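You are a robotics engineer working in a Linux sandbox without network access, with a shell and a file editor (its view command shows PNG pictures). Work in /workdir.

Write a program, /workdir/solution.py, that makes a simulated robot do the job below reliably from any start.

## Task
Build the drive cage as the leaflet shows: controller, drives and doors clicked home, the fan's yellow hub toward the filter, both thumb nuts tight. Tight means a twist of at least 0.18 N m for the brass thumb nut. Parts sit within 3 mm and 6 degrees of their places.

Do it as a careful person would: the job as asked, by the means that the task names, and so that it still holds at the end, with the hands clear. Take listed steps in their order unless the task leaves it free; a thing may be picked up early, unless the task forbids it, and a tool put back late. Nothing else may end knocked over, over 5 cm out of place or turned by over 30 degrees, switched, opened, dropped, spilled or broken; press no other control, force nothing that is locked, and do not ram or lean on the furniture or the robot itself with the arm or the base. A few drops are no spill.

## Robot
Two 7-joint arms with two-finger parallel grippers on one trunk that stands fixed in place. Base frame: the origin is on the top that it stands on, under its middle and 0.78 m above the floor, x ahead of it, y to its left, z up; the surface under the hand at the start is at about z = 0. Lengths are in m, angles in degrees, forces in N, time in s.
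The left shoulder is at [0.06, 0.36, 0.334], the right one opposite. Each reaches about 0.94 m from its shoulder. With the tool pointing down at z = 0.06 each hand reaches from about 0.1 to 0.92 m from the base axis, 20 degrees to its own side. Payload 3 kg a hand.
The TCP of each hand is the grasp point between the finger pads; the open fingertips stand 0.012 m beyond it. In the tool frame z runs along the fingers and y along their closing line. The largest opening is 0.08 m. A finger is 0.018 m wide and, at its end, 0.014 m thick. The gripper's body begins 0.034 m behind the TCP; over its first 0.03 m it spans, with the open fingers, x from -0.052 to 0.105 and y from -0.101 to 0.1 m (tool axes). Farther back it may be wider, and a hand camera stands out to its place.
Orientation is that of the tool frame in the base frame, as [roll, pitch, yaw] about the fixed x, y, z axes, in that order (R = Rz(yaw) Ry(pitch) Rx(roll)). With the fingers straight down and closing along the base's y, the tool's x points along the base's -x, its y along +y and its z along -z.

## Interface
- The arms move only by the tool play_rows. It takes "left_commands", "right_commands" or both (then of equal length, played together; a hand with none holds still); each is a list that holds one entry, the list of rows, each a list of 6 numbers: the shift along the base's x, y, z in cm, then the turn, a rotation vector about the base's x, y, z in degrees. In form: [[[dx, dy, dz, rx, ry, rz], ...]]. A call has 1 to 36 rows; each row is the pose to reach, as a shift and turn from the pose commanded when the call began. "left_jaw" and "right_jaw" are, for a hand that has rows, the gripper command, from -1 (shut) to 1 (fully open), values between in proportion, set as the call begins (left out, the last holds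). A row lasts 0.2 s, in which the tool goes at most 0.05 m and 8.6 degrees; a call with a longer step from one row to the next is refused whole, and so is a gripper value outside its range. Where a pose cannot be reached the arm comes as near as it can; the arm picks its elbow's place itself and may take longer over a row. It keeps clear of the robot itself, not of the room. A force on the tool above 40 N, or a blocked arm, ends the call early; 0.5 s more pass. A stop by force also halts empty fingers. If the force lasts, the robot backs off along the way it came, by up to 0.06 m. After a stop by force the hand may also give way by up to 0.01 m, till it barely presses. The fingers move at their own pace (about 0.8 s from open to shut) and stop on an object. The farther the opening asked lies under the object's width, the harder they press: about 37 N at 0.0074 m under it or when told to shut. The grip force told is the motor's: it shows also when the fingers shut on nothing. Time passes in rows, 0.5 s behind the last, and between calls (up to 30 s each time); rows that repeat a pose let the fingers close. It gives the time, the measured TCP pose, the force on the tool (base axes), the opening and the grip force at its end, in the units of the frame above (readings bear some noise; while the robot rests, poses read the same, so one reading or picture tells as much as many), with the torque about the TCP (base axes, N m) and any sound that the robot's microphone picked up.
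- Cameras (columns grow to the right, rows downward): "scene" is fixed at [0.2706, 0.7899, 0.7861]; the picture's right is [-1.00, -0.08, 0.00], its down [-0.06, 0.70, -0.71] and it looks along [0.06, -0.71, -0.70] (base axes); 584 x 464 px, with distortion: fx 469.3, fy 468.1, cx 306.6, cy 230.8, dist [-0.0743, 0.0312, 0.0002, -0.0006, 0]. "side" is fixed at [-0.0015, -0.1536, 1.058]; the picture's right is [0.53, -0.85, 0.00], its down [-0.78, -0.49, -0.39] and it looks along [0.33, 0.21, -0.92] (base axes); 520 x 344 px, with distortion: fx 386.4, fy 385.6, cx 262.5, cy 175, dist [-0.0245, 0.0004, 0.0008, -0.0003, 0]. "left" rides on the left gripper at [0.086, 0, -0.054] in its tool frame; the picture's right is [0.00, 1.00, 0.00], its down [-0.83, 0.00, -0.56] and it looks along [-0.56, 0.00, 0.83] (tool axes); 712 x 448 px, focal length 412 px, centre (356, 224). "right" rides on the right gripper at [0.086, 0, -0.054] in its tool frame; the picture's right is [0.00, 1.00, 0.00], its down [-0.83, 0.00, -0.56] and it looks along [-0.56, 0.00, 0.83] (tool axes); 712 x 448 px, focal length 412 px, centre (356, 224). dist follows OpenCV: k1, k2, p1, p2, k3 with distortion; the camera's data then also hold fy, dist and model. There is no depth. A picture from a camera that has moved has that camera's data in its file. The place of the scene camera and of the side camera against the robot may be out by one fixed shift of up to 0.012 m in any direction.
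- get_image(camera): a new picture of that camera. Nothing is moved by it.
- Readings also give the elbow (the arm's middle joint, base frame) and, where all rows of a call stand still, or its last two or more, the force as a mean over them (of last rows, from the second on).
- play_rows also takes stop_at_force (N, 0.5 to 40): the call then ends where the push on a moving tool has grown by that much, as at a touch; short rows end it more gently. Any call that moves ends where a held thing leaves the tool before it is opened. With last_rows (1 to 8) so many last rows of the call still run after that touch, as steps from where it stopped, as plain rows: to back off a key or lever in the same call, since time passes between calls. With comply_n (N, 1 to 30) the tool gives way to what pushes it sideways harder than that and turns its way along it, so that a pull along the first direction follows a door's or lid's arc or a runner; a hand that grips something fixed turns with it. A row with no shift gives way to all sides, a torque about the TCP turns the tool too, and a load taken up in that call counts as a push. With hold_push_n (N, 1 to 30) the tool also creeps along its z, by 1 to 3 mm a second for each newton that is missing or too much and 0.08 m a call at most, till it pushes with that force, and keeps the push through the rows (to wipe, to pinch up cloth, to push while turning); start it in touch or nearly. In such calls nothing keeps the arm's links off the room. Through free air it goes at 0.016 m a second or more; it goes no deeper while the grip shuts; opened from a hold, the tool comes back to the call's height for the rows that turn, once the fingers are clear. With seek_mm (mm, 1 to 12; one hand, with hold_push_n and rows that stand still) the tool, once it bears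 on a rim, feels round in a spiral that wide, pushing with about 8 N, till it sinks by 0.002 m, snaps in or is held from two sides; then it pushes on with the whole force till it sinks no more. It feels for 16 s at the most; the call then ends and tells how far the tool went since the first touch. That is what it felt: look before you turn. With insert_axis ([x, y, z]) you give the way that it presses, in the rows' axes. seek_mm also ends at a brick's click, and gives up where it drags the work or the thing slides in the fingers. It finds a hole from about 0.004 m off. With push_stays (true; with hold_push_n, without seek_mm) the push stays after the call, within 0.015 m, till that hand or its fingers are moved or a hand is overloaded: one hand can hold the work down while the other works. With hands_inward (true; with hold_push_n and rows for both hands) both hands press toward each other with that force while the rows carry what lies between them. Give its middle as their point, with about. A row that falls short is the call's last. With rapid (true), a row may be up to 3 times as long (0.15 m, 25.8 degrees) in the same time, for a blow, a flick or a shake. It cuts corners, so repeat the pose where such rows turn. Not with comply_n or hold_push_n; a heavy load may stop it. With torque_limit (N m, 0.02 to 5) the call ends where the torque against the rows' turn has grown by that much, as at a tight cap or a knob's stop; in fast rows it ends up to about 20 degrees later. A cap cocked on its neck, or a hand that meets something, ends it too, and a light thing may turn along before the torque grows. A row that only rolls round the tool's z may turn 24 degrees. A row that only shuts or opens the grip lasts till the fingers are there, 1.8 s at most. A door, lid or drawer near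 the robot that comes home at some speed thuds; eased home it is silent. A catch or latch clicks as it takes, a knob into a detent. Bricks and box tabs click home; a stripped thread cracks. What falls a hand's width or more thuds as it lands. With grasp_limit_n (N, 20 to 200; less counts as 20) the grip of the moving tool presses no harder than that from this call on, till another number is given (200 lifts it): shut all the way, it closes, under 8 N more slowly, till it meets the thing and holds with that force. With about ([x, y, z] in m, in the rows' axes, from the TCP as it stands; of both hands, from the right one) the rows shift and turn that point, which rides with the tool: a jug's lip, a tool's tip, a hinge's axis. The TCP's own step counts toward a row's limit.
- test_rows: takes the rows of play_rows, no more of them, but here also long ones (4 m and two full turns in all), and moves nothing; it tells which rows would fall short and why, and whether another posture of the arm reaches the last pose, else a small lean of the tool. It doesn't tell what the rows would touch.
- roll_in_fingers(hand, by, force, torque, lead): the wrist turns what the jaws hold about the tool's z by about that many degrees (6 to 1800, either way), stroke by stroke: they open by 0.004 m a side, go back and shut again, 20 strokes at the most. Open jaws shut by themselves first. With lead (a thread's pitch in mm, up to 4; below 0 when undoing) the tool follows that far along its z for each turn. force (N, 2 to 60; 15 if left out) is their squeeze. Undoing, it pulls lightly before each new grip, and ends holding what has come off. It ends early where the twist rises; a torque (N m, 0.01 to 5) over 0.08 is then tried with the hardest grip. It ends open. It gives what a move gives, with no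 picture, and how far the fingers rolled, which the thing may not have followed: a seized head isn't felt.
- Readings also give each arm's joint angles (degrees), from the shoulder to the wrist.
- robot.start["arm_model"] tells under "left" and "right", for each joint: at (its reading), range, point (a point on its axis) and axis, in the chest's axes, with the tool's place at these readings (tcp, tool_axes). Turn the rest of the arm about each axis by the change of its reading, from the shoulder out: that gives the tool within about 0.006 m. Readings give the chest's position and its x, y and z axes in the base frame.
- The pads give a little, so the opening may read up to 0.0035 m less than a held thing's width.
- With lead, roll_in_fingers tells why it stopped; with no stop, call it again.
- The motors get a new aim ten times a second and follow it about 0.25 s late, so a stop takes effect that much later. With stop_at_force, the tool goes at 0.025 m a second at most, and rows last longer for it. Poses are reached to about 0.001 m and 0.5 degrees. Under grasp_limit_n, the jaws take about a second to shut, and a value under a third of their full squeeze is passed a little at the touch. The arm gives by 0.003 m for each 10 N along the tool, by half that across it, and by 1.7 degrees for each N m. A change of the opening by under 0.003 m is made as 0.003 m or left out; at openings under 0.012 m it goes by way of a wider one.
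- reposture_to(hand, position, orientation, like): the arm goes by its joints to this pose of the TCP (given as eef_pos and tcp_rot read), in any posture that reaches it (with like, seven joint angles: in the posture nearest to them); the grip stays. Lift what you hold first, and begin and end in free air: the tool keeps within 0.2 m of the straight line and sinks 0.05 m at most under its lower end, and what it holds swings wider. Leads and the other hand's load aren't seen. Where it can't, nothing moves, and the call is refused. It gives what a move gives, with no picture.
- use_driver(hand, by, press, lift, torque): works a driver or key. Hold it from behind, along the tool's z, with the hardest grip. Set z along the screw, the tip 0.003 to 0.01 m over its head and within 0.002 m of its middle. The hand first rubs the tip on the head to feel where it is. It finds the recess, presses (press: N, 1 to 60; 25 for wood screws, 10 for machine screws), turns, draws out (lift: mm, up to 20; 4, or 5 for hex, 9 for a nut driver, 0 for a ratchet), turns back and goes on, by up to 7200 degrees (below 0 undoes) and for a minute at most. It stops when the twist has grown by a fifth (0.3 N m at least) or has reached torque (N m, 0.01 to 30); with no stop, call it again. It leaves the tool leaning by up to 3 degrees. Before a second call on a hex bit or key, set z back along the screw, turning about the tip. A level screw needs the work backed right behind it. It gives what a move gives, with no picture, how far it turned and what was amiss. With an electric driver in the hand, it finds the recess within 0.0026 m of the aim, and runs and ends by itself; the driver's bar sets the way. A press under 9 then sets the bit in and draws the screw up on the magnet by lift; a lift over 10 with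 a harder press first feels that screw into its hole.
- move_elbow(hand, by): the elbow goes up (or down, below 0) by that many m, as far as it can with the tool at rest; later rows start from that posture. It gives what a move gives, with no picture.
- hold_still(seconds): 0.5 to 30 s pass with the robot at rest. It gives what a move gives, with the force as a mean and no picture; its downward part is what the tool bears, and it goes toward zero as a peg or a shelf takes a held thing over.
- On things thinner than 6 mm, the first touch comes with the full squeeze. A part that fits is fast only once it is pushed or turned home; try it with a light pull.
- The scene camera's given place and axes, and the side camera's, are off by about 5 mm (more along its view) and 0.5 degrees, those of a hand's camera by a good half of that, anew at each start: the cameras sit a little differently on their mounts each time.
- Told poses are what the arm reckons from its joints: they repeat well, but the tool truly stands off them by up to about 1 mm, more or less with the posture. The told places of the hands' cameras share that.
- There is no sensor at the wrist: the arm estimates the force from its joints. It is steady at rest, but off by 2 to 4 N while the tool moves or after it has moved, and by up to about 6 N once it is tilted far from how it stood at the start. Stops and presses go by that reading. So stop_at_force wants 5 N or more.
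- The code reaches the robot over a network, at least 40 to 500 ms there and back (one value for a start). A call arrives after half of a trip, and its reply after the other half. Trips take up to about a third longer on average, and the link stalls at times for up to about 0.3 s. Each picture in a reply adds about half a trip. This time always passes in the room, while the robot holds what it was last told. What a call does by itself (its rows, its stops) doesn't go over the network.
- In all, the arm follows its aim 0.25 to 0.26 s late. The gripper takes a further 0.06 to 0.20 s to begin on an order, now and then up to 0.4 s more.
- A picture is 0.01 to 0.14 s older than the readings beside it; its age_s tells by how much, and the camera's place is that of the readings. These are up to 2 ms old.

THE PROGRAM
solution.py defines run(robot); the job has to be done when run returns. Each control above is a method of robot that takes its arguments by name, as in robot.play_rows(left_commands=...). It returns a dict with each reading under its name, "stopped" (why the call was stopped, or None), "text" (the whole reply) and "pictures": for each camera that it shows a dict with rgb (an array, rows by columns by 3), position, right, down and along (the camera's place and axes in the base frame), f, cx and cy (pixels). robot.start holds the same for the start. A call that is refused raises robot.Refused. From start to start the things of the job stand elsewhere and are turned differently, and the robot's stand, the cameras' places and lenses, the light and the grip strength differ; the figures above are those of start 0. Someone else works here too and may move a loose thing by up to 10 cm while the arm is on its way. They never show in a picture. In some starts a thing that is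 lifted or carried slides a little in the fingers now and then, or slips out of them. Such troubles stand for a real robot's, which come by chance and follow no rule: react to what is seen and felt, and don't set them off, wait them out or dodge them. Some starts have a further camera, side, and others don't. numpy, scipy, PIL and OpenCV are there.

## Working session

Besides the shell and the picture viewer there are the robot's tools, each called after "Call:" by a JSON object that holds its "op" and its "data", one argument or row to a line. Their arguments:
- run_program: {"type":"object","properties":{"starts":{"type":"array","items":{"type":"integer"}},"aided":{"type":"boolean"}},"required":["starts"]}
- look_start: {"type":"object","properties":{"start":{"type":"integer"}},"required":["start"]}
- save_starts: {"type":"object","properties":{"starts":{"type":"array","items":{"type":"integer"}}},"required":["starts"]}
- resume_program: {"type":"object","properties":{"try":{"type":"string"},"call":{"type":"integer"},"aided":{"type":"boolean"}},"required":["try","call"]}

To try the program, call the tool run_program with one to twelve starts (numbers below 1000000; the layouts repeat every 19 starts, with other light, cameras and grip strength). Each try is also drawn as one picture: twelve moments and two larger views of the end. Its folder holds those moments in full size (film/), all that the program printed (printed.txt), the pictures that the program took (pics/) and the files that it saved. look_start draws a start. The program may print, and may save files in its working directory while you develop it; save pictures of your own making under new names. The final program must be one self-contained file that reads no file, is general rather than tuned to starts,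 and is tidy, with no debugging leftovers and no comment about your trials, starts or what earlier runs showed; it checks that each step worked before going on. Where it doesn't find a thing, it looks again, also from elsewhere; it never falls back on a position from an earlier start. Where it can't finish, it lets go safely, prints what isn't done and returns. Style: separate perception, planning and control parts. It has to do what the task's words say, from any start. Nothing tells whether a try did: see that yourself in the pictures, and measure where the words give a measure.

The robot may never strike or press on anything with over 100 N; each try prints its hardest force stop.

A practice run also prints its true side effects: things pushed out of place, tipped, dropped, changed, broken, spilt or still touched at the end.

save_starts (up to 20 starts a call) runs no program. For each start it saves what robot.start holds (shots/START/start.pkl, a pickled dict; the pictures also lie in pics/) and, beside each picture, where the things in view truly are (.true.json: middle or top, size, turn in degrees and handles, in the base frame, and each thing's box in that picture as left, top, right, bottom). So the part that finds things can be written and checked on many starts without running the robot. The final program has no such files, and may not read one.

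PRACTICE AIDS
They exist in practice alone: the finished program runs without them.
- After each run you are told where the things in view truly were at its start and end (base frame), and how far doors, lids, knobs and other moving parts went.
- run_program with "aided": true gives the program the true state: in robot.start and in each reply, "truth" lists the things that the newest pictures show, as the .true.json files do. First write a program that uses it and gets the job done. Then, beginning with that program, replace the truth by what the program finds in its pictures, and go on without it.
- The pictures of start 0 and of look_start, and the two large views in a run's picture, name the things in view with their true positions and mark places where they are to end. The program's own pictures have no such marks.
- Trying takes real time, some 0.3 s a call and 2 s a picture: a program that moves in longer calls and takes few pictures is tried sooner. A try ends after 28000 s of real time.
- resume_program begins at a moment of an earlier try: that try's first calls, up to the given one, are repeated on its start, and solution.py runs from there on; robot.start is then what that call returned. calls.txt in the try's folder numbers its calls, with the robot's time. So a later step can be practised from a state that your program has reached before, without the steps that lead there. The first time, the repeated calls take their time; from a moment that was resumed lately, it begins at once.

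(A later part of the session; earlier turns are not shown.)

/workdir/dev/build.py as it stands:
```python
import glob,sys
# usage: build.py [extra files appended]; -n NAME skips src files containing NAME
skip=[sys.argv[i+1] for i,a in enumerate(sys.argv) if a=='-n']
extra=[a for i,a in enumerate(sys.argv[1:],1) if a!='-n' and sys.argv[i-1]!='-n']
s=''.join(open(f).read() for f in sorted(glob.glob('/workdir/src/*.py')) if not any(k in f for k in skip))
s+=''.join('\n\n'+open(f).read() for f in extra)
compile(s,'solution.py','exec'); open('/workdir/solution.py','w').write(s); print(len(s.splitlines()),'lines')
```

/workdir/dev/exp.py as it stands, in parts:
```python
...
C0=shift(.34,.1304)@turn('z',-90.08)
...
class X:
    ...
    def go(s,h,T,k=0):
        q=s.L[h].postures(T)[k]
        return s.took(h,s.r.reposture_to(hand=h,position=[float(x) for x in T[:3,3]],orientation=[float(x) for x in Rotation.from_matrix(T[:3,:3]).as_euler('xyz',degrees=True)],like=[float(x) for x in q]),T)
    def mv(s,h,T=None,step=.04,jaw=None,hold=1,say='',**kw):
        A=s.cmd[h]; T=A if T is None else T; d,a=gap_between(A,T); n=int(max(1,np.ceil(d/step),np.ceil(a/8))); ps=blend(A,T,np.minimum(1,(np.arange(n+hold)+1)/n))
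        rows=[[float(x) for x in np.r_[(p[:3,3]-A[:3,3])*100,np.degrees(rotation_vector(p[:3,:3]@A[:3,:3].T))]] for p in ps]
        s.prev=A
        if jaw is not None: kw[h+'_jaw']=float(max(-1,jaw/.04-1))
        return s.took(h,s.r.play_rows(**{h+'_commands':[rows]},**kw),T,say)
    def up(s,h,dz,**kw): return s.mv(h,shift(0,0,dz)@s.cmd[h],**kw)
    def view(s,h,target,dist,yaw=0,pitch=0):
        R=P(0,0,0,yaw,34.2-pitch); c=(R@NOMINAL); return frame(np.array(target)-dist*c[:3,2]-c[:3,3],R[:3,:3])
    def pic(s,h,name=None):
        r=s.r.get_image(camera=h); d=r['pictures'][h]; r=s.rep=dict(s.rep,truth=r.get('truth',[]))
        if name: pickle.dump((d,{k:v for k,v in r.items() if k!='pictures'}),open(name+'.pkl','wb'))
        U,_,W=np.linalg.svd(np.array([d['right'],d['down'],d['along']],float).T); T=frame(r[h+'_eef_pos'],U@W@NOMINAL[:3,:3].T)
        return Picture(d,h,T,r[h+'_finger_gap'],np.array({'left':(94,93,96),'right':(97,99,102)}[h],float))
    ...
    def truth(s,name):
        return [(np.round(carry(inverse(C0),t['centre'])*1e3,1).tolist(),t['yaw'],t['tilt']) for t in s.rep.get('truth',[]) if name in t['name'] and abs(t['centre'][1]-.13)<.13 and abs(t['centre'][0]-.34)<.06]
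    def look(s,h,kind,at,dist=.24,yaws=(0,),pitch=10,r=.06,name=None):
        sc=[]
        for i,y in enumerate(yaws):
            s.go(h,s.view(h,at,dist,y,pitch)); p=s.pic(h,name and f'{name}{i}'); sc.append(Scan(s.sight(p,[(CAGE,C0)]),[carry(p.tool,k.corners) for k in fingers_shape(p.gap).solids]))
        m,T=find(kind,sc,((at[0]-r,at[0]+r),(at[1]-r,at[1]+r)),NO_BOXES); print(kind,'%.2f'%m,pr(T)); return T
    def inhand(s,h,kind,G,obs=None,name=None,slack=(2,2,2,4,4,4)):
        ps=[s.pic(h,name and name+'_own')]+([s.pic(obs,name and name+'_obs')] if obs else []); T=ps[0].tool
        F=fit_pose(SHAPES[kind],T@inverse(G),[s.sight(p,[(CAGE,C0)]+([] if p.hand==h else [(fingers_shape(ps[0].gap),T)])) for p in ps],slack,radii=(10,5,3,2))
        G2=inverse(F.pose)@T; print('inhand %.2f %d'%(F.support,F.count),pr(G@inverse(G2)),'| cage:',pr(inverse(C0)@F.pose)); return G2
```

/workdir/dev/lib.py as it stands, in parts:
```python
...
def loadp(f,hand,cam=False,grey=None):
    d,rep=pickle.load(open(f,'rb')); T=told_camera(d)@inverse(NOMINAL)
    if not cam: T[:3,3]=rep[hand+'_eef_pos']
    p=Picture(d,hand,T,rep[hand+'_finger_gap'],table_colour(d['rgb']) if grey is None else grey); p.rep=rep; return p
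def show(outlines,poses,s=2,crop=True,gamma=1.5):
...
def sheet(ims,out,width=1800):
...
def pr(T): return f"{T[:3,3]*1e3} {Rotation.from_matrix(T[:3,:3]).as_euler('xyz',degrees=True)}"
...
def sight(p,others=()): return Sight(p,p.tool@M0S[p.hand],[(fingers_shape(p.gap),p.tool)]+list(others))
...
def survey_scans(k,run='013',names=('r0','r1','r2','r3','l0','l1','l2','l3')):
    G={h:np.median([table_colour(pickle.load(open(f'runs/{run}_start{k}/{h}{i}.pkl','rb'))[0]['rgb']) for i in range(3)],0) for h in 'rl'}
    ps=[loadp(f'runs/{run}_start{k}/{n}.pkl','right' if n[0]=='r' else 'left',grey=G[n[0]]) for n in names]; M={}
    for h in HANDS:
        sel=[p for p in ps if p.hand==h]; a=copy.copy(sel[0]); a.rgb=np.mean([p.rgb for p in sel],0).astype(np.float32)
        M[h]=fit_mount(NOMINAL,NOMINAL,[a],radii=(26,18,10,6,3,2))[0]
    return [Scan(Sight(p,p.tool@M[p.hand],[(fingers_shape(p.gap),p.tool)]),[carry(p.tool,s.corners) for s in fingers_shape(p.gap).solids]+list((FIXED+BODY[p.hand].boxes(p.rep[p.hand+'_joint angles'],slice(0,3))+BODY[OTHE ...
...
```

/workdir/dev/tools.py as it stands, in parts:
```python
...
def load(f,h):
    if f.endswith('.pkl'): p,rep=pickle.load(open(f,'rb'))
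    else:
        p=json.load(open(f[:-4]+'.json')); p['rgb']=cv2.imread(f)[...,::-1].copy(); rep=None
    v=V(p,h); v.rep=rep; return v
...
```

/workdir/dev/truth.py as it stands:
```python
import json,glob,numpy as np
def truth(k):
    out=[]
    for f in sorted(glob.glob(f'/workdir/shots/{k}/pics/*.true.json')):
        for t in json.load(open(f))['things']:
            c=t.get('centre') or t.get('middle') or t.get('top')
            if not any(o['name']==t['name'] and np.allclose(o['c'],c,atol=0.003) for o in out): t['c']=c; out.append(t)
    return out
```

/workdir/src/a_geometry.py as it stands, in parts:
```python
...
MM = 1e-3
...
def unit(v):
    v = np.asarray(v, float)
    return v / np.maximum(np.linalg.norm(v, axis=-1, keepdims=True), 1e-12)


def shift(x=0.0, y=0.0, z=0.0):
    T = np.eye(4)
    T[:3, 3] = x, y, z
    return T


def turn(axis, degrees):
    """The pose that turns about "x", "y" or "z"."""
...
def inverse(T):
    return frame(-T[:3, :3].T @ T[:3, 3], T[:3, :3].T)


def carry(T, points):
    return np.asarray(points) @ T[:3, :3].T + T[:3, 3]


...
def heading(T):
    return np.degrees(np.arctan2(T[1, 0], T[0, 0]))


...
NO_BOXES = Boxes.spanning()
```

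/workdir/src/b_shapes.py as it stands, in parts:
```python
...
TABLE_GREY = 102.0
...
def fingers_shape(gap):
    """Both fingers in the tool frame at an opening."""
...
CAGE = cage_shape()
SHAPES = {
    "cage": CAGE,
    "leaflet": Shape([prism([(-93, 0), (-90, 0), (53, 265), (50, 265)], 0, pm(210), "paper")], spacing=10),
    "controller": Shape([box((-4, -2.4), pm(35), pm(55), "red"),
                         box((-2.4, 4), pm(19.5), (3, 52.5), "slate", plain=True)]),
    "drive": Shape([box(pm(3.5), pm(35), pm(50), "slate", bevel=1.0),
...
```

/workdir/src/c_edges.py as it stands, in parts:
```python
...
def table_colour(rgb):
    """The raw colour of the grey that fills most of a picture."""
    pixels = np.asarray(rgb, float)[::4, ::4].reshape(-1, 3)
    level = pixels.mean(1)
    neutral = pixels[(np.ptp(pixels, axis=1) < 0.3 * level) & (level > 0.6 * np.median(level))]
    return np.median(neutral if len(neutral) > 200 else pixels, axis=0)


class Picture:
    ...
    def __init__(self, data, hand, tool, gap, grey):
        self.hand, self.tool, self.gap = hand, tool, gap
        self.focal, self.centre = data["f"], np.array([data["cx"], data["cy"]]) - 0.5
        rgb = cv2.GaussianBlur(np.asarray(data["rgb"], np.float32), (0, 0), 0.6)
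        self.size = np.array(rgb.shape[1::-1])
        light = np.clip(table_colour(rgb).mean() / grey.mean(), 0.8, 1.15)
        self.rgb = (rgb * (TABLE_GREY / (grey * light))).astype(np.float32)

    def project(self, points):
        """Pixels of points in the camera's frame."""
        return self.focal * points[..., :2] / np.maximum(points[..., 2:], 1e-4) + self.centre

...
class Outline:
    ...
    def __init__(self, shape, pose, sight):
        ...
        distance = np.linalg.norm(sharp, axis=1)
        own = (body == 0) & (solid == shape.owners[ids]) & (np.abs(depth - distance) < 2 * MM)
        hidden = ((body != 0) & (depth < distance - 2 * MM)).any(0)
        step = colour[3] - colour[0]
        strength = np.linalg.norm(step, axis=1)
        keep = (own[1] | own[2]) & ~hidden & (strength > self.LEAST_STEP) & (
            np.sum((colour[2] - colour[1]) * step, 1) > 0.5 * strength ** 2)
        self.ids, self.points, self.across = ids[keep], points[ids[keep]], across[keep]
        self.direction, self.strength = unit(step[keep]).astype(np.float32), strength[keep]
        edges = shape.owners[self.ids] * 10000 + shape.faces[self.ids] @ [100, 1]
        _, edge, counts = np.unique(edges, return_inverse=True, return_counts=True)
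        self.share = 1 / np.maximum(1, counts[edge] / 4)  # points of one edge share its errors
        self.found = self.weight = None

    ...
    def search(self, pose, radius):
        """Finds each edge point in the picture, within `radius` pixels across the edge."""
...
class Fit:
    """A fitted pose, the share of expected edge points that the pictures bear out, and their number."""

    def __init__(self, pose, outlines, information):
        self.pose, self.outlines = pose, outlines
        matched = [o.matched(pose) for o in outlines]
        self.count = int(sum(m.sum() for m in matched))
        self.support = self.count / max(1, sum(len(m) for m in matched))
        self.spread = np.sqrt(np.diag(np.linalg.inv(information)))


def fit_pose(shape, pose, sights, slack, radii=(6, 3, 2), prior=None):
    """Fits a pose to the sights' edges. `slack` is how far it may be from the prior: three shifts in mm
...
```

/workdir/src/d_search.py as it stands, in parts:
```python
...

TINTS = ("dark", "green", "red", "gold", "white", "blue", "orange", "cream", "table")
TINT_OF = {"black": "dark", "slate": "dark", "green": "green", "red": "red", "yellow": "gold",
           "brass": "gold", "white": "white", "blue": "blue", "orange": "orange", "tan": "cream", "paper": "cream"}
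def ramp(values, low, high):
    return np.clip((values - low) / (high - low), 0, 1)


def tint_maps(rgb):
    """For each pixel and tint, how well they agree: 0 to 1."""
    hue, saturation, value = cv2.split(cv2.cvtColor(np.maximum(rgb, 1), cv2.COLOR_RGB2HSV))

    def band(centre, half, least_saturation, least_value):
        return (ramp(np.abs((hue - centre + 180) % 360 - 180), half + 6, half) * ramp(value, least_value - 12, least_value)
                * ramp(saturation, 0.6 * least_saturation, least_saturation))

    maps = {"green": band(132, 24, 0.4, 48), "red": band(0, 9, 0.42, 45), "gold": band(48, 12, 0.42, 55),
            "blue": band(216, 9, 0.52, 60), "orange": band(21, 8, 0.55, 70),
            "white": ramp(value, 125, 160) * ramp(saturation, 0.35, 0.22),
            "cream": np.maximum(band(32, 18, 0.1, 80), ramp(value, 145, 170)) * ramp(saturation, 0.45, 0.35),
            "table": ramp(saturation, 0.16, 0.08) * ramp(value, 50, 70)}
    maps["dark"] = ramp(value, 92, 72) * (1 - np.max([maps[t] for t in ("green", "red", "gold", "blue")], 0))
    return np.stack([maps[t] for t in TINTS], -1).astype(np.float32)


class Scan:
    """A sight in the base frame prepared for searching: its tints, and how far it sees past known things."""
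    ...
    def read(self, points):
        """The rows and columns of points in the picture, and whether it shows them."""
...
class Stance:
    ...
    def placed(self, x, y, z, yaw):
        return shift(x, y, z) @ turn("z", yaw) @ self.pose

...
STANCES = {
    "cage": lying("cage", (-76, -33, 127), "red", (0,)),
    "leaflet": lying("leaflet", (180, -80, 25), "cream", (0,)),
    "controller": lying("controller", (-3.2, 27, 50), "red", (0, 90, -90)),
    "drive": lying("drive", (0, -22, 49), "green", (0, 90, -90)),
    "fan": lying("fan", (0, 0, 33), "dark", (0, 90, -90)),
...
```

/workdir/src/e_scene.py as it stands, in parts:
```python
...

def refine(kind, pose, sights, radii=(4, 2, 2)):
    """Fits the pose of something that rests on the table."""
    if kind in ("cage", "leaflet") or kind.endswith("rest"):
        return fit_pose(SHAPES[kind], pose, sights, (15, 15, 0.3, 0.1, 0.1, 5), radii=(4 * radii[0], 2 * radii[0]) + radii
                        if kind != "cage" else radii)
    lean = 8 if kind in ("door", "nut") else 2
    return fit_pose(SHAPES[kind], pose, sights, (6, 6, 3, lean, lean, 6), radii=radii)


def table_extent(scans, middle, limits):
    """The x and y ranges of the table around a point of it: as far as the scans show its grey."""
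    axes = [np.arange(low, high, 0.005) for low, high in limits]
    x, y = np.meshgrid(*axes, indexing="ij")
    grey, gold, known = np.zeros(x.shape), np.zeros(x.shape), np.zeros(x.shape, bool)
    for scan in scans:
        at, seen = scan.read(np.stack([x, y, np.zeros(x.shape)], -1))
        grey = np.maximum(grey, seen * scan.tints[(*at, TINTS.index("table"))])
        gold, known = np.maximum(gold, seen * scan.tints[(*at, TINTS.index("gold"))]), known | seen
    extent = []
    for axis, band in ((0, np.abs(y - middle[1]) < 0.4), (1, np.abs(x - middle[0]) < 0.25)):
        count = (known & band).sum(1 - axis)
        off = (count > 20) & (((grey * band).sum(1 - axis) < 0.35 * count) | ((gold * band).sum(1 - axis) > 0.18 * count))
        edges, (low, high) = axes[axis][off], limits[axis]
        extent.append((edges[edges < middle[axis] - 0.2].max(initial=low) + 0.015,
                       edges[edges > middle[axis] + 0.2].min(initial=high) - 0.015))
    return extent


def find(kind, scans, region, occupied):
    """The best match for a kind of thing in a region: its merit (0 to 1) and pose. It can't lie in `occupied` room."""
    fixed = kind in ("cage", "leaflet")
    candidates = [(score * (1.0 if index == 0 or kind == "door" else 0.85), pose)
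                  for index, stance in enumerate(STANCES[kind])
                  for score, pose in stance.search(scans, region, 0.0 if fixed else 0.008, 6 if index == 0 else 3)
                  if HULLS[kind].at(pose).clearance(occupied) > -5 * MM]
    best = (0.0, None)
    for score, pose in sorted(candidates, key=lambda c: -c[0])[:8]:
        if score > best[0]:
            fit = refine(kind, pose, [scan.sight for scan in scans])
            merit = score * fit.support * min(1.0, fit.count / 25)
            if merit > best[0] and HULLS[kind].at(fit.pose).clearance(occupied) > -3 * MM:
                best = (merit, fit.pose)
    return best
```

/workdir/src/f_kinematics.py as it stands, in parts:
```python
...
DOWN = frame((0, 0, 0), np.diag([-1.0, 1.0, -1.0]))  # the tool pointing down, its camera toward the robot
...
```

```bash
cd /workdir && rm -f v/a.png && cat >> dev/lib.py <<'E'
def plain(f,s=.7):
    d,_=pickle.load(open(f,'rb')); im=cv2.rotate((255*(np.asarray(d['rgb'])/255)**.8).astype(np.uint8)[...,::-1],cv2.ROTATE_180); im=cv2.resize(im,None,fx=s,fy=s,interpolation=cv2.INTER_AREA); cv2.putText(im,os.path.basename(f)[:-4],(4,14),0,.45,(0,255,255)); return im
E
python3 -c "
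exec(open('dev/lib.py').read()); sheet([plain('runs/014_start0/'+n+'.pkl',.6) for n in ('d0','d1','pre','h1_own')],'v/a.png',1712)"; ls runs/014_start0/film
```

```text
00_137s.png
01_145s.png
02_145s.png
03_153s.png
04_153s.png
05_162s.png
06_162s.png
07_171s.png
08_171s.png
09_180s.png
10_180s.png
11_185s.png
```

View /workdir/v/a.png

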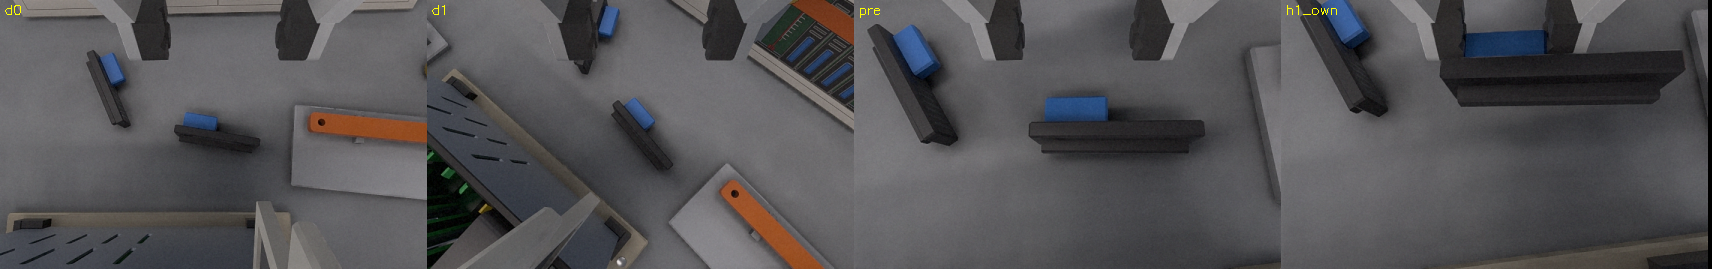

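```bash
cd /workdir && rm -f v/a.png && diff <(cut -c1-60 runs/011_start0/calls.txt) <(cut -c1-60 runs/014_start0/calls.txt) | head -8; python3 -c "
exec(open('dev/lib.py').read())
ims=[]
for f in ('03_153s','05_162s','07_171s','09_180s'):
    im=cv2.imread('runs/014_start0/film/'+f+'.png'); print(im.shape); H,W=im.shape[:2]; ims.append(cv2.resize(im,None,fx=420/W,fy=420/W,interpolation=cv2.INTER_AREA))
sheet(ims,'v/a.png',1680)"; sed -n '/filter/,$p' runs/011_start0/solution.py | tail -n 22 | cut -c1-220
```

```text
108,122c108,134
< 108 151.9 s play_rows
< 109 156.9 s play_rows
< 110 158.7 s play_rows
< 111 159.8 s play_rows
< 112 159.9 s get_image
< 113 161.3 s play_rows
< 114 164.0 s play_rows
(400, 640, 3)
(400, 640, 3)
(400, 640, 3)
(400, 640, 3)
    D=best.pose; s=np.sign(D[2,0]); print('door',pr(D),best.count,best.support,D[:3,1],D[:3,2])
    def grasp(th,flip,tx,tz): return shift(tx*MM,-.0183,tz*MM)@turn('y',th)@DOWN@turn('z',180*flip)
    g=grasp(75*s,0 if s>0 else 1,5*s,13)
    x.go(h,shift(0,0,.12)@D@g); x.mv(h,D@g@shift(0,0,-.03)); x.mv(h,D@g,step=.006,stop_at_force=12,say='at door'); x.mv(h,jaw=0,hold=4,say='grip'); x.up(h,.1); x.pic(h,'d1')
    spot=lambda yaw: shift(.37,-.37,.0126+.0012)@turn('z',yaw)@turn('y',-38*s)
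    yaw=max(range(0,360,15),key=lambda a:(lambda q: x.L[h].leeway(q[0])-abs(a-(heading(D@turn('z',90))-90+180)%360+180)*0 if len(q) else -99)(x.L[h].postures(spot(a)@g)))
    D=spot(yaw); print('yaw',yaw); x.go(h,shift(0,0,.12)@D@g); x.mv(h,shift(0,0,.01)@D@g); x.mv(h,D@g,step=.003,stop_at_force=12,say='down'); x.mv(h,jaw=.044,hold=3); x.mv(h,D@g@shift(0,0,-.09)); ps=[x.pic(h,'d2')]
    print([t for t in x.rep['truth'] if t['name']=='bay door' and t['centre'][1]<-.3])
    f=fit_pose(SHAPES['door'],D,[x.sight(p) for p in ps],(5,5,.5,3,3,5),(12,6,3,2)); print(pr(inverse(D)@f.pose),f.support,f.count,np.degrees(np.arccos(f.pose[2,2])),f.pose[2,3]); D=f.pose
    g=grasp(0,1 if s>0 else 0,0,12.5)
    x.up(h,.05); x.go(h,shift(0,0,.06)@D@g@shift(0,0,-.05)); x.mv(h,D@g@shift(0,0,-.03)); x.mv(h,D@g,step=.006,stop_at_force=12,say='at door'); x.mv(h,jaw=0,hold=4,say='grip'); x.up(h,.25)
    x.go('left',x.view('left',(.34,.18,.16),.3,-90,55))
    H=lambda z: C0@shift(-.05,0,z*MM)
    x.go(h,H(240)@g); x.mv(h,H(160)@g,say='hover'); ps=[x.pic(h,'d_own'),x.pic('left','d_obs')]; tool=ps[0].tool
    S=[x.sight(p,[(CAGE,C0),(fingers_shape(ps[0].gap),tool)]) for p in ps]
    f=fit_pose(SHAPES['door'],tool@inverse(g),S,(3,3,3,5,5,3),(8,4,3,2)); print('in cage',pr(inverse(C0)@f.pose),f.support,[int(o.matched(f.pose).sum()) for o in f.outlines],f.spread*1e3,x.truth('bay door'))
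    g2=inverse(f.pose)@tool; x.mv(h,H(146)@g2)
    x.mv(h,H(130)@g2,step=.003,stop_at_force=10,say='touch')
    for k in range(8):
        r=x.up(h,-.002,hold=2,say='push')
        if r[h+'_force'][2]>25: break
    x.pic('left','d_in'); print(x.truth('bay door')); x.up(h,.006); x.mv(h,jaw=.04,hold=3); x.up(h,.08); x.pic(h,'d_end'); print(x.truth('bay door'))
```

View /workdir/v/a.png

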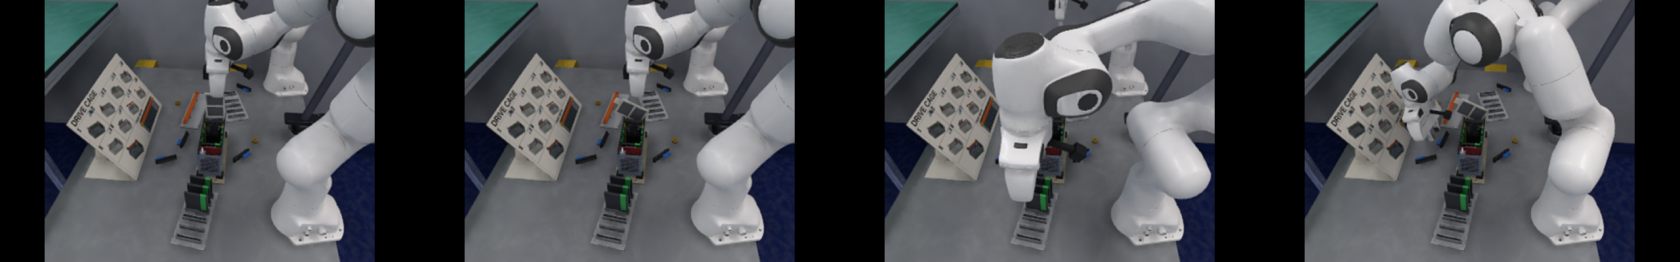

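```bash
cd /workdir && python3 - <<'E'
s=open('src/c_edges.py').read()
s=s.replace('''        rgb = cv2.GaussianBlur(np.asarray(data["rgb"], np.float32), (0, 0), 0.6)
        self.size = np.array(rgb.shape[1::-1])
        light = np.clip(table_colour(rgb).mean() / grey.mean(), 0.8, 1.15)
        self.rgb = (rgb * (TABLE_GREY / (grey * light))).astype(np.float32)
''','''        rgb = cv2.GaussianBlur(np.asarray(data["rgb"], np.float32), (0, 0), 0.6) * np.float32(TABLE_GREY / grey)
        self.size = np.array(rgb.shape[1::-1])
        small = cv2.resize(rgb, None, fx=1 / 8, fy=1 / 8, interpolation=cv2.INTER_AREA)
        level = small.mean(2)
        plain = ((np.ptp(small, axis=2) < 0.12 * level) & (level > 55) & (level < 165)).astype(np.float32)
        light = (cv2.GaussianBlur(level * plain, (0, 0), 5) / TABLE_GREY + 0.05) / (cv2.GaussianBlur(plain, (0, 0), 5) + 0.05)
        self.rgb = rgb / cv2.resize(light, rgb.shape[1::-1])[..., None]  # evens out the arms' shadows
''')
open('src/c_edges.py','w').write(s)
s=open('src/d_search.py').read()
s=s.replace('ramp(value, 92, 72)','ramp(value, 88, 68)')
open('src/d_search.py','w').write(s)
E
cat > /tmp/t2.py <<'E'
exec(open('dev/lib.py').read())
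ps=[loadp(f'runs/014_start0/d{i}.pkl','left',grey=np.array([94,93,96.])) for i in (0,1)]
for sel in (ps,ps[:1],ps[1:]):
    sc=[Scan(sight(p),[carry(p.tool,k.corners) for k in fingers_shape(p.gap).solids]) for p in sel]
    m,T=find('door',sc,((.406,.526),(.006,.126)),NO_BOXES); print('%.2f'%m,pr(T))
    print([' '.join('%.2f'%s for s,_ in st.search(sc,((.406,.526),(.006,.126)),.008,3)) for st in STANCES['door']])
E
python3 /tmp/t2.py
```

```text
0.32 [467.31  65.48  14.48] [179.47 -69.12  -4.1 ]
['0.74 0.66 0.70', '0.77 0.68 0.71', '0.72 0.70 0.62', '0.76 0.74 0.57', '0.72 0.66 0.69', '0.78 0.70 0.75']
0.55 [466.6   66.33  10.85] [142.11 -88.18  27.76]
['0.75 0.65 0.76', '0.77 0.65 0.72', '0.72 0.72 0.59', '0.76 0.60 0.64', '0.67 0.73 0.70', '0.72 0.66 0.63']
0.41 [467.86  66.53  11.54] [171.97 -74.79   1.69]
['0.75 0.66 0.68', '0.81 0.71 0.80', '0.74 0.76 0.75', '0.81 0.72 0.70', '0.73 0.65 0.69', '0.83 0.76 0.59']
```

```bash
cd /workdir && rm -f v/a.png && cat > /tmp/t2.py <<'E'
exec(open('dev/lib.py').read())
PAL=np.array([(0,0,0),(0,255,0),(0,0,255),(0,255,255),(255,255,255),(255,0,0),(0,128,255),(200,120,255),(110,110,110)],float)
ps=[loadp(f'runs/014_start0/{n}.pkl','left',grey=np.array([94,93,96.])) for n in ('d0','d1','pre')]
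T=shift(.466,.066,.011)@turn('z',-8+180)@turn('y',-90)
best=None
for a in (0,180):
  for t in (90,-90):
    F=refine('door',shift(.466,.066,.011)@turn('z',-8+a)@turn('y',t),[sight(p) for p in ps],(8,4,2,2)); print(a,t,'%.2f'%F.support,pr(F.pose))
    if best is None or F.support>best.support: best=F
ims=[show([o],[best.pose],s=3 if i<2 else 1.5) for i,o in enumerate(best.outlines)]
t=tint_maps(ps[0].rgb); b=(PAL[t.argmax(-1)]*t.max(-1,keepdims=True)+(1-t.max(-1,keepdims=True))*np.array([90,40,90])).astype(np.uint8)
sheet(ims+[cv2.resize(cv2.rotate(b,cv2.ROTATE_180),None,fx=.6,fy=.6)],'v/a.png',1900)
E
python3 /tmp/t2.py
```

```text
0 90 0.58 [466.61  66.49  11.27] [171.01  88.66 161.02]
0 -90 0.32 [466.26  65.72   9.95] [ 166.36  -85.44 -175.15]
180 90 0.40 [466.82  67.71  10.88] [-173.12   89.39   -2.63]
180 -90 0.72 [466.49  66.48  10.99] [163.36 -87.74   6.52]
```

View /workdir/v/a.png

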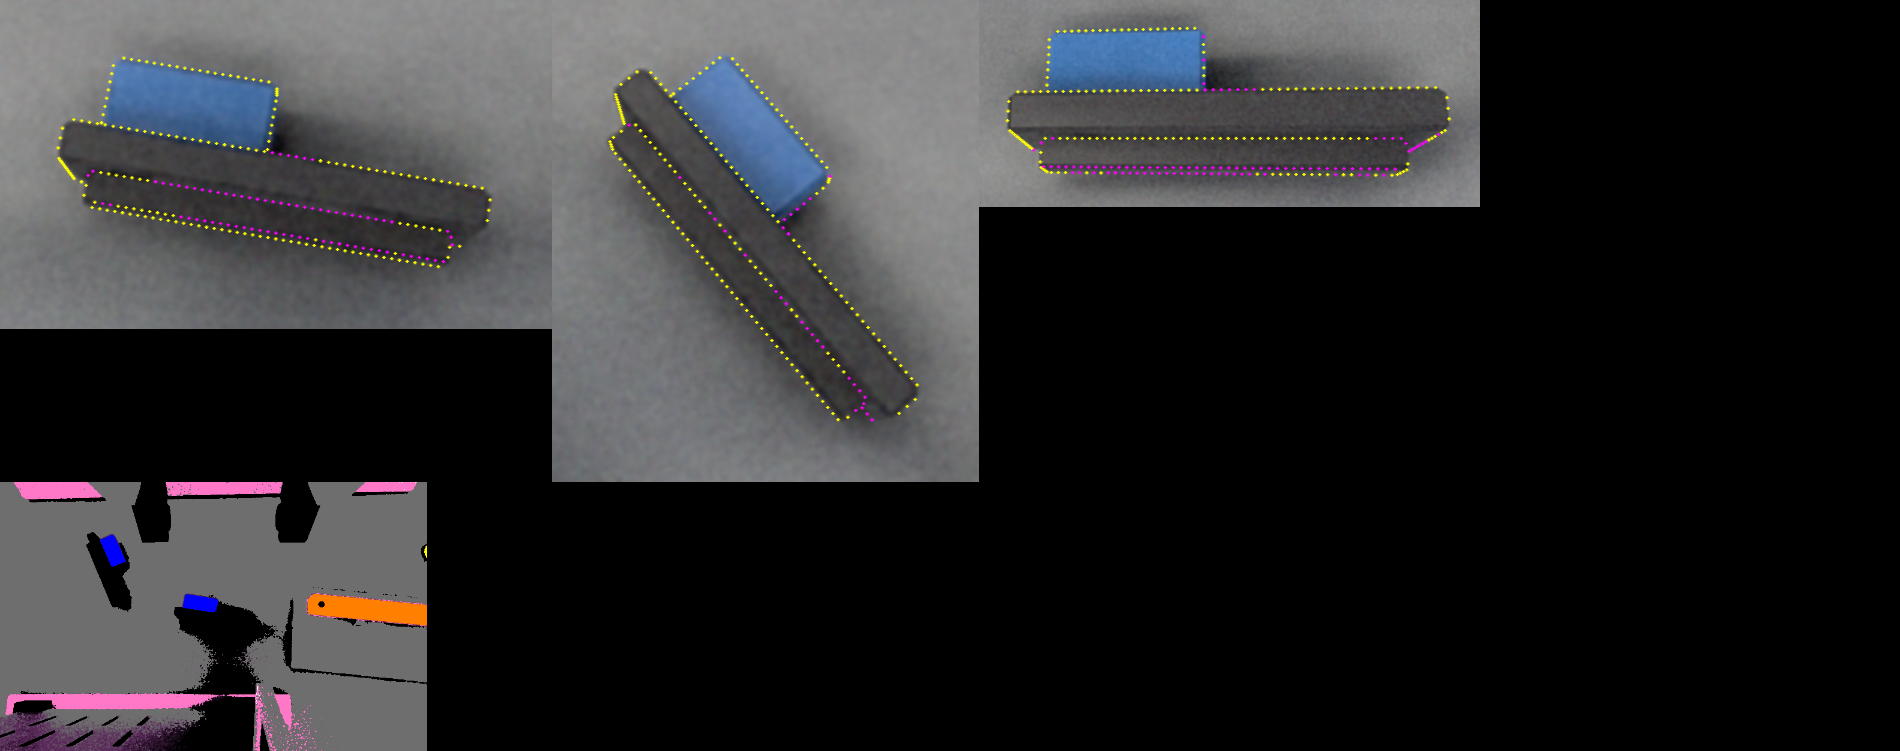

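```bash
cd /workdir && python3 - <<'E'
s=open('src/d_search.py').read()
s=s.replace('TINTS = ("dark", "green"','TINTS = ("black", "dark", "green"').replace('TINT_OF = {"black": "dark",','TINT_OF = {"black": "black",')
s=s.replace('''    maps["dark"] = ramp(value, 88, 68) * (1 - np.max([maps[t] for t in ("green", "red", "gold", "blue")], 0))
''','''    dull = 1 - np.max([maps[t] for t in ("green", "red", "gold", "blue")], 0)
    maps["black"], maps["dark"] = dull * ramp(value, 72, 52), dull * ramp(value, 90, 70)
''')
s=s.replace('ramp(saturation, 0.16, 0.08) * ramp(value, 50, 70)','ramp(saturation, 0.16, 0.08) * ramp(value, 45, 65)')
open('src/d_search.py','w').write(s)
s=open('src/c_edges.py').read()
s=s.replace('''        self.direction, self.strength = unit(step[keep]).astype(np.float32), strength[keep]
''','''        self.direction, self.strength = unit(step[keep]).astype(np.float32), strength[keep]
        self.colours = np.array([s.colour for s in shape.solids])[shape.owners[self.ids]]
''')
s=s.replace('''    """A fitted pose, the share of expected edge points that the pictures bear out, and their number."""

    def __init__(self, pose, outlines, information):
        self.pose, self.outlines = pose, outlines
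        matched = [o.matched(pose) for o in outlines]
        self.count = int(sum(m.sum() for m in matched))
        self.support = self.count / max(1, sum(len(m) for m in matched))
''','''    """A fitted pose, the number of edge points that the pictures bear out, and their share: each colour counts."""

    def __init__(self, pose, outlines, information):
        self.pose, self.outlines = pose, outlines
        matched = np.concatenate([o.matched(pose) for o in outlines])
        colours = np.concatenate([o.colours for o in outlines])
        weights = np.minimum(1, np.concatenate([o.strength for o in outlines]) / 80) ** 2
        totals = np.array([(weights * (colours == c)).sum() for c in np.unique(colours)])
        shares = np.array([(weights * matched * (colours == c)).sum() for c in np.unique(colours)]) / totals
        self.count = int(matched.sum())
        self.support = float(np.average(shares, weights=np.sqrt(totals))) if len(totals) else 0.0
''')
open('src/c_edges.py','w').write(s)
s=open('src/e_scene.py').read()
s=s.replace('lean = 8 if kind in ("door", "nut") else 2','lean = 2.5 if kind in ("door", "nut") else 1')
s=s.replace('def refine(kind, pose, sights, radii=(4, 2, 2)):','def refine(kind, pose, sights, radii=(6, 3, 2)):').replace('(4 * radii[0], 2 * radii[0])','(3 * radii[0], 2 * radii[0])')
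s=s.replace('[:8]:','[:12]:').replace('min(1.0, fit.count / 25)','min(1.0, fit.count / (0.12 * len(SHAPES[kind].points)))')
s=s.replace("+ 0.015,","+ 0.025,").replace("- 0.015))","- 0.025))")
open('src/e_scene.py','w').write(s)
E
cat > /tmp/t2.py <<'E'
exec(open('dev/lib.py').read())
ps=[loadp(f'runs/014_start0/d{i}.pkl','left',grey=np.array([94,93,96.])) for i in (0,1)]
for sel in (ps,ps[:1],ps[1:]):
    sc=[Scan(sight(p),[carry(p.tool,k.corners) for k in fingers_shape(p.gap).solids]) for p in sel]
    m,T=find('door',sc,((.406,.526),(.006,.126)),NO_BOXES); print('%.2f'%m,pr(T),[' '.join('%.2f'%s for s,_ in st.search(sc,((.406,.526),(.006,.126)),.008,2)) for st in STANCES['door']])
E
python3 /tmp/t2.py
cat > /tmp/e.py <<'E'
def run(robot):
    robot.start.setdefault('arm_model',pickle.load(open('/workdir/shots/0/start.pkl','rb'))['arm_model']) if 'arm_model' not in robot.start else 0
    x=X(robot); h='left'
    x.mv(h,jaw=.044); D=x.look(h,'door',(.466,.066,.01),yaws=(0,40))
    s=np.sign(D[2,0]); Gs=[shift(.005*s,-.0183,.013)@turn('y',70*s)@DOWN@turn('z',f) for f in (0,180)]
    G=min(Gs,key=lambda G:(D@G)[2,0]); T=D@G; print(pr(T))
    x.go(h,shift(0,0,.15)@T@shift(0,0,-.04)); x.mv(h,T@shift(0,0,-.04)); x.mv(h,T,step=.01,stop_at_force=12,say='down'); x.mv(h,jaw=0,say='grip'); x.up(h,.03,step=.015,say='up')
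    G=x.inhand(h,'door',G,name='h1')
    st=STANCES['door'][3 if s>0 else 2]; yaw=heading(D@turn('z',90))-90; D2=st.placed(.48,.04,0.0008,yaw); print(pr(D2@G))
    x.mv(h,shift(0,0,.03)@D2@G); x.mv(h,D2@G,step=.005,stop_at_force=12,say='set'); x.mv(h,jaw=.042,say='open'); x.mv(h,D2@G@shift(0,0,-.07)); p=x.pic(h,'set')
    F=refine('door',D2,[x.sight(p)],(10,5,3,2)); print('after release',pr(inverse(D2)@F.pose),F.support); D=F.pose
    G=min([shift(0,-.0183,.0125)@DOWN@turn('z',f) for f in (0,180)],key=lambda G:-(D@G)[2,0]); T=D@G; print(pr(T))
    x.mv(h,T@shift(0,0,-.06)); x.mv(h,T,step=.01,stop_at_force=12,say='down'); x.mv(h,jaw=0,say='grip'); x.up(h,.05,step=.015,say='up'); x.up(h,.2)
    x.go('right',x.view('right',(.34,.18,.15),.33,90,55))
    H=lambda z: C0@shift(-.05,0,z*MM)
    x.go(h,H(260)@G); x.mv(h,H(155)@G,say='hover'); G=x.inhand(h,'door',G,'right','hov'); x.mv(h,H(147)@G); G=x.inhand(h,'door',G,'right','hov2')
    x.mv(h,H(130)@G,step=.003,stop_at_force=12,say='touch')
    for k in range(8):
        r=x.up(h,-.0015,hold=2,say='push')
        if r[h+'_force'][2]>28 or r.get('heard'): break
    x.inhand(h,'door',G,'right','in'); x.up(h,.004); x.mv(h,jaw=.04,hold=2); x.up(h,.08); p=[x.pic(h,'end_own'),x.pic('right','end_obs')]
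    F=fit_pose(SHAPES['door'],H(136),[x.sight(q,[(CAGE,C0)]) for q in p],(2,2,3,3,3,3),(10,5,3,2)); print(pr(inverse(C0)@F.pose),F.support,x.truth('bay door'))
E
python3 dev/build.py dev/exp.py /tmp/e.py; grep -n "get_image\|reposture" runs/010_start0/calls.txt | tail -n 8
```

```text
0.76 [466.44  66.45  11.73] [139.79 -87.96  30.14] ['0.75 0.72', '0.84 0.84', '0.73 0.69', '0.80 0.77', '0.75 0.74', '0.83 0.78']
0.75 [466.61  66.33  10.86] [143.12 -88.38  26.76] ['0.75 0.65', '0.83 0.78', '0.73 0.71', '0.80 0.76', '0.75 0.66', '0.74 0.79']
0.80 [466.57  66.7   11.03] [167.55 -88.17   2.52] ['0.76 0.73', '0.88 0.70', '0.75 0.71', '0.84 0.84', '0.75 0.72', '0.91 0.89']
1024 lines
76:76 109.8 s reposture_to
78:78 111.1 s get_image
79:79 111.2 s get_image
83:83 116.7 s get_image
86:86 119.5 s get_image
95:95 131.2 s get_image
97:97 134.8 s reposture_to
98:98 137.0 s reposture_to
```

Call:
{"op": "resume_program", "data": {
  "try": "011_start0",
  "call": 97,
  "aided": true
}}

```text
start 0: the program crashed; ended at 174 s after 22 calls; force stops 0; side effects: cage door3 is still touched; picture: runs/015_start0/film.png
truly, at the start (base frame, m): cage fan middle [0.305, -0.248, 0.043], turned -73.0 degrees; dust filter middle [0.377, 0.466, 0.072], turned -97.0 degrees; lock bar middle [0.463, -0.129, 0.019], turned -96.0 degrees; slim drive middle [0.358, 0.312, 0.058], turned -97.0 degrees; slim drive middle [0.362, 0.341, 0.058], turned -97.0 degrees; slim drive middle [0.365, 0.371, 0.058], turned -97.0 degrees; slim drive middle [0.369, 0.401, 0.058], turned -97.0 degrees; bay door middle [0.512, 0.17, 0.011], turned -63.0 degrees; bay door middle [0.229, 0.133, 0.011], turned 138.0 degrees; bay door middle [0.232, -0.307, 0.011], turned 63.0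 degrees; bay door middle [0.466, 0.066, 0.011], turned -8.0 degrees; brass thumb nut middle [0.179, 0.045, 0.007], turned -82.0 degrees; brass thumb nut middle [0.532, -0.161, 0.007], turned -49.0 degrees; controller board middle [0.373, 0.43, 0.063], turned -97.0 degrees; drive cage leaflet middle [0.695, 0.067, 0.133], turned -89.0 degrees; lock bar rest middle [0.443, -0.127, 0.008], turned -96.0 degrees
truly, at the end (base frame, m): cage fan middle [0.34, 0.078, 0.097], turned -90.0 degrees; dust filter middle [0.377, 0.466, 0.072], turned -97.0 degrees; lock bar middle [0.463, -0.129, 0.019], turned -96.0 degrees; slim drive middle [0.358, 0.312, 0.058], turned -97.0 degrees; slim drive middle [0.362, 0.341, 0.058], turned -97.0 degrees; slim drive middle [0.365, 0.371, 0.058], turned -97.0 degrees; slim drive middle [0.34, 0.18, 0.07], turned -90.0 degrees; bay door middle [0.512, 0.17, 0.011], turned -63.0 degrees; bay door middle [0.229, 0.133, 0.011], turned 138.0 degrees; bay door middle [0.232, -0.307, 0.011], turned 63.0 degrees; bay door middle [0.482, 0.038, 0.249], turned 168.0 degrees; brass thumb nut middle [0.179, 0.045, 0.007], turned -82.0 degrees; brass thumb nut middle [0.532, -0.161, 0.007], turned -49.0 degrees; controller board middle [0.34, 0.203, 0.075], turned -90.0 degrees; drive cage leaflet middle [0.695, 0.067, 0.133], turned -89.0 degrees; drive cage frame middle [0.34, 0.13, 0.083], turned -90.0 degrees
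t on something, up to 38 N': '', 'hardest press of base, trunk or arm so far': '37 N', 'stops so far': 2}
[159] open tcp [ 74.1 146.7  59. ] F [-1.1, 0.1, -0.4] M [0.02, -0.13, 0.08] gap 0.0421 0.1 |  {'hardest press of base, trunk or arm so far': '37 N', 'stops so far': 2}
[160]  tcp [ 66.74 112.29  88.9 ] F [-0.8, 0.5, -1.2] M [0.08, -0.35, 0.08] gap 0.0421 0.0 |  {'hardest press of base, trunk or arm so far': '37 N', 'stops so far': 2}
after release [-0.61  1.18 -0.89] [-2.37  3.58 -1.77] 0.9796128374863392
[490.6   55.    23.94] [178.95 -34.4  167.93]
[165]  tcp [ 84.45 182.32  74.7 ] F [1.1, -0.4, -1.1] M [0.12, 0.03, -0.17] gap 0.0421 0.1 |  {'hardest press of base, trunk or arm so far': '37 N', 'stops so far': 2}
[168] down tcp [ 75.99 150.01  25.5 ] F [2.3, 0.7, -0.4] M [0.02, 0.27, -0.03] gap 0.0421 0.0 |  {'hardest press of base, trunk or arm so far': '37 N', 'stops so far': 2}
[170] grip tcp [ 75.99 150.11  25.6 ] F [2.0, 0.7, -0.1] M [0.03, 0.28, -0.07] gap 0.0312 36.8 |  {'hardest press of base, trunk or arm so far': '37 N', 'stops so far': 2}
[172] up tcp [ 76.09 149.91  75.5 ] F [2.0, 0.5, -2.3] M [-0.11, 0.42, 0.09] gap 0.0308 37.2 |  {'hardest press of base, trunk or arm so far': '37 N', 'stops so far': 2}
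[174]  tcp [ 76.29 149.61 275.1 ] F [2.5, 1.0, -1.1] M [0.05, 0.29, 0.05] gap 0.0308 37.0 |  {'hardest press of base, trunk or arm so far': '37 N', 'stops so far': 2}
Traceback (most recent call last):
  File "solution.py", line 1016, in run
    x.go('right',x.view('right',(.34,.18,.15),.33,90,55))
    ~~~~^^^^^^^^^^^^^^^^^^^^^^^^^^^^^^^^^^^^^^^^^^^^^^^^^
  File "solution.py", line 974, in go
    return s.took(h,s.r.reposture_to(hand=h,position=[float(x) for x in T[:3,3]],orientation=[float(x) for x in Rotation.from_matrix(T[:3,:3]).as_euler('xyz',degrees=True)],like=[float(x) for x in q]),T)
                    ~~~~~~~~~~~~~~~~^^^^^^^^^^^^^^^^^^^^^^^^^^^^^^^^^^^^^^^^^^^^^^^^^^^^^^^^^^^^^^^^^^^^^^^^^^^^^^^^^^^^^^^^^^^^^^^^^^^^^^^^^^^^^^^^^^^^^^^^^^^^^^^^^^^^^^^^^^^^^^^^^^^^^^^^^^^^^^^^^^^^
Refused: it found no way there; nothing moved
```

```bash
cd /workdir && head -n 14 runs/015_start0/printed.txt | cut -c1-420; rm -f v/a.png; python3 -c "
exec(open('dev/lib.py').read())
ims=[]
for f in sorted(glob.glob('runs/015_start0/film/*.png'))[-6::2]:
    im=cv2.imread(f); ims.append(im[:,60:-60]); print(f)
sheet(ims,'v/a.png',1560)"
```

```text
door 0.82 [466.69  66.58  11.08] [147.64 -88.45  22.42]
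[482.77  82.41  15.51] [179.11  21.31 -10.25]
[152] down tcp [ 47.6  142.87  15.8 ] F [0.7, -0.2, -0.1] M [0.04, 0.16, -0.04] gap 0.0441 0.1 |  
[153] grip tcp [ 47.6  142.87  15.9 ] F [0.8, 0.0, 0.0] M [0.05, 0.17, -0.04] gap 0.0312 36.7 |  
[154] up tcp [ 47.5  142.77  45.3 ] F [1.2, 1.4, -1.1] M [-0.19, 0.18, -0.02] gap 0.0312 37.5 |  
inhand 0.99 91 [-0.04 -0.02 -0.26] [-0.1   1.13  0.69] | cage: [ 63.28 126.48  40.73] [-136.8   -89.72   36.92]
[487.7   57.29  27.73] [179.4  -30.87 -10.1 ]
[157]  tcp [ 73.7 146.5  59.2] F [-2.1, 1.0, -1.1] M [0.06, -0.17, -0.02] gap 0.0312 36.9 | stopped in row 8 (left hand): the arm was blocked; the commanded pose is now the measured one {'the left forearm leant on something, up to 35 N': '', 'hardest press of base, trunk or arm so far': '33 N', 'stops so far': 1}
[158] set tcp [ 74.  146.7  59. ] F [-1.0, 0.1, -0.6] M [0.01, -0.12, 0.08] gap 0.0312 37.0 | stopped in row 2 (left hand): the arm was blocked (forearm on something outside); the commanded pose is now the measured one {'the left forearm leant on something, up to 38 N': '', 'hardest press of base, trunk or arm so far': '37 N', 'stops so far': 2}
[159] open tcp [ 74.1 146.7  59. ] F [-1.1, 0.1, -0.4] M [0.02, -0.13, 0.08] gap 0.0421 0.1 |  {'hardest press of base, trunk or arm so far': '37 N', 'stops so far': 2}
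[160]  tcp [ 66.74 112.29  88.9 ] F [-0.8, 0.5, -1.2] M [0.08, -0.35, 0.08] gap 0.0421 0.0 |  {'hardest press of base, trunk or arm so far': '37 N', 'stops so far': 2}
after release [-0.61  1.18 -0.89] [-2.37  3.58 -1.77] 0.9796128374863392
[490.6   55.    23.94] [178.95 -34.4  167.93]
[165]  tcp [ 84.45 182.32  74.7 ] F [1.1, -0.4, -1.1] M [0.12, 0.03, -0.17] gap 0.0421 0.1 |  {'hardest press of base, trunk or arm so far': '37 N', 'stops so far': 2}
runs/015_start0/film/06_127s.png
runs/015_start0/film/08_148s.png
runs/015_start0/film/10_165s.png
```

View /workdir/v/a.png

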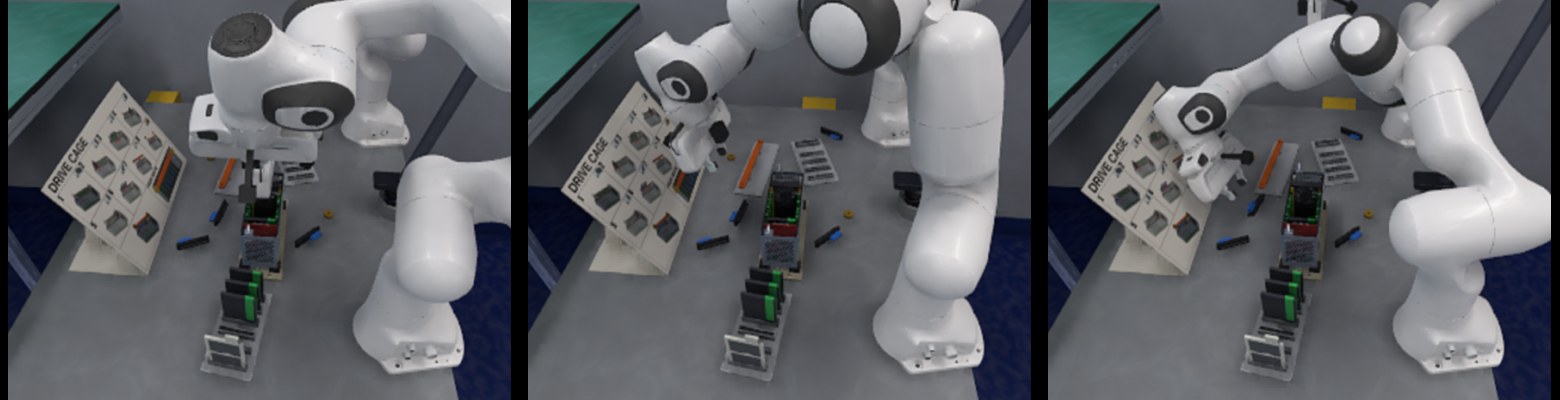

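```bash
cd /workdir
rm -f v/a.png; cat > /tmp/t2.py <<'E'
exec(open('dev/lib.py').read())
sys.path.insert(0,'dev'); from truth import truth
ims=[]
def orth(s,T,z,xr,yr,res=.0005):
    y,x=np.meshgrid(np.arange(yr[1],yr[0],-res),np.arange(*xr,res),indexing='ij'); X=carry(T,np.stack([x,y,0*x+z],-1)); p=s.sight.picture
    u=p.project(carry(s.to_camera,X)).astype(np.float32); im=np.clip(cv2.remap(p.rgb,u[...,0],u[...,1],cv2.INTER_CUBIC)*1.4,0,255).astype(np.uint8)[...,::-1].copy()
    for v in np.arange(-.2,.2,.02):
        c=int(round((v-xr[0])/res)); r=int(round((yr[1]-v)/res))
        if 0<=c<im.shape[1]: im[:8,c]=(0,0,255); im[::20,c]=(0,0,255); cv2.putText(im,'%d'%round(v*1e3),(c-10,20),0,.3,(0,255,255))
        if 0<=r<im.shape[0]: im[r,:8]=(0,0,255); cv2.putText(im,'%d'%round(v*1e3),(8,r+3),0,.3,(0,255,255))
    return im
sc=survey_scans(3); t=[t for t in truth(3) if t['name']=='cage fan'][0]; T=shift(*t['c'][:2])@turn('z',t['yaw'])
ims.append(orth(sc[0],T,.02,(-.2,.04),(-.065,.065)))
t=[t for t in truth(3) if t['name']=='lock bar'][0]; T=shift(*t['c'][:2])@turn('z',t['yaw']); ims.append(orth(sc[0],T,.008,(-.13,.13),(-.075,.055)))
sc=survey_scans(0); t=sorted([t for t in truth(0) if t['name']=='slim drive'],key=lambda t:t['c'][1])[0]; T=shift(*t['c'][:2])@turn('z',t['yaw']); ims.append(orth(sc[4],T,.008,(-.19,.04),(-.065,.065)))
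sheet(ims,'v/a.png',1480)
E
python3 /tmp/t2.py; python3 - <<'E'
import sys; sys.path.insert(0,'/workdir/dev')
from truth import truth
import numpy as np
for k in range(19):
    T=truth(k)
    for r,p in (('door','cage fan'),('drive','controller board'),('lock bar rest','lock bar')):
        R=[t for t in T if 'rest' in t['name'] and r in t['name']]
        if R and k<9:
            q=[t for t in T if t['name']==p][0]; a=np.radians(q['yaw']); d=np.array(R[0]['c'][:2])-q['c'][:2]; print(k,R[0]['name'],np.round([d@[np.cos(a),np.sin(a)],d@[-np.sin(a),np.cos(a)]],3),R[0]['yaw']-q['yaw'],end='; ')
E
```

```text
0 lock bar rest [ 0.   -0.02] 0.0; 1 drive rest [ 0.042 -0.001] 0.0; 2 lock bar rest [ 0.   -0.02] 0.0; 3 lock bar rest [-0.   -0.02] 0.0; 4 drive rest [ 0.042 -0.001] 0.0; 5 drive rest [0.041 0.   ] 0.0; 5 lock bar rest [-0.    -0.021] 0.0; 6 lock bar rest [ 0.001 -0.02 ] 0.0; 7 lock bar rest [-0.   -0.02] 0.0; 8 lock bar rest [ 0.   -0.02] 0.0; 
```

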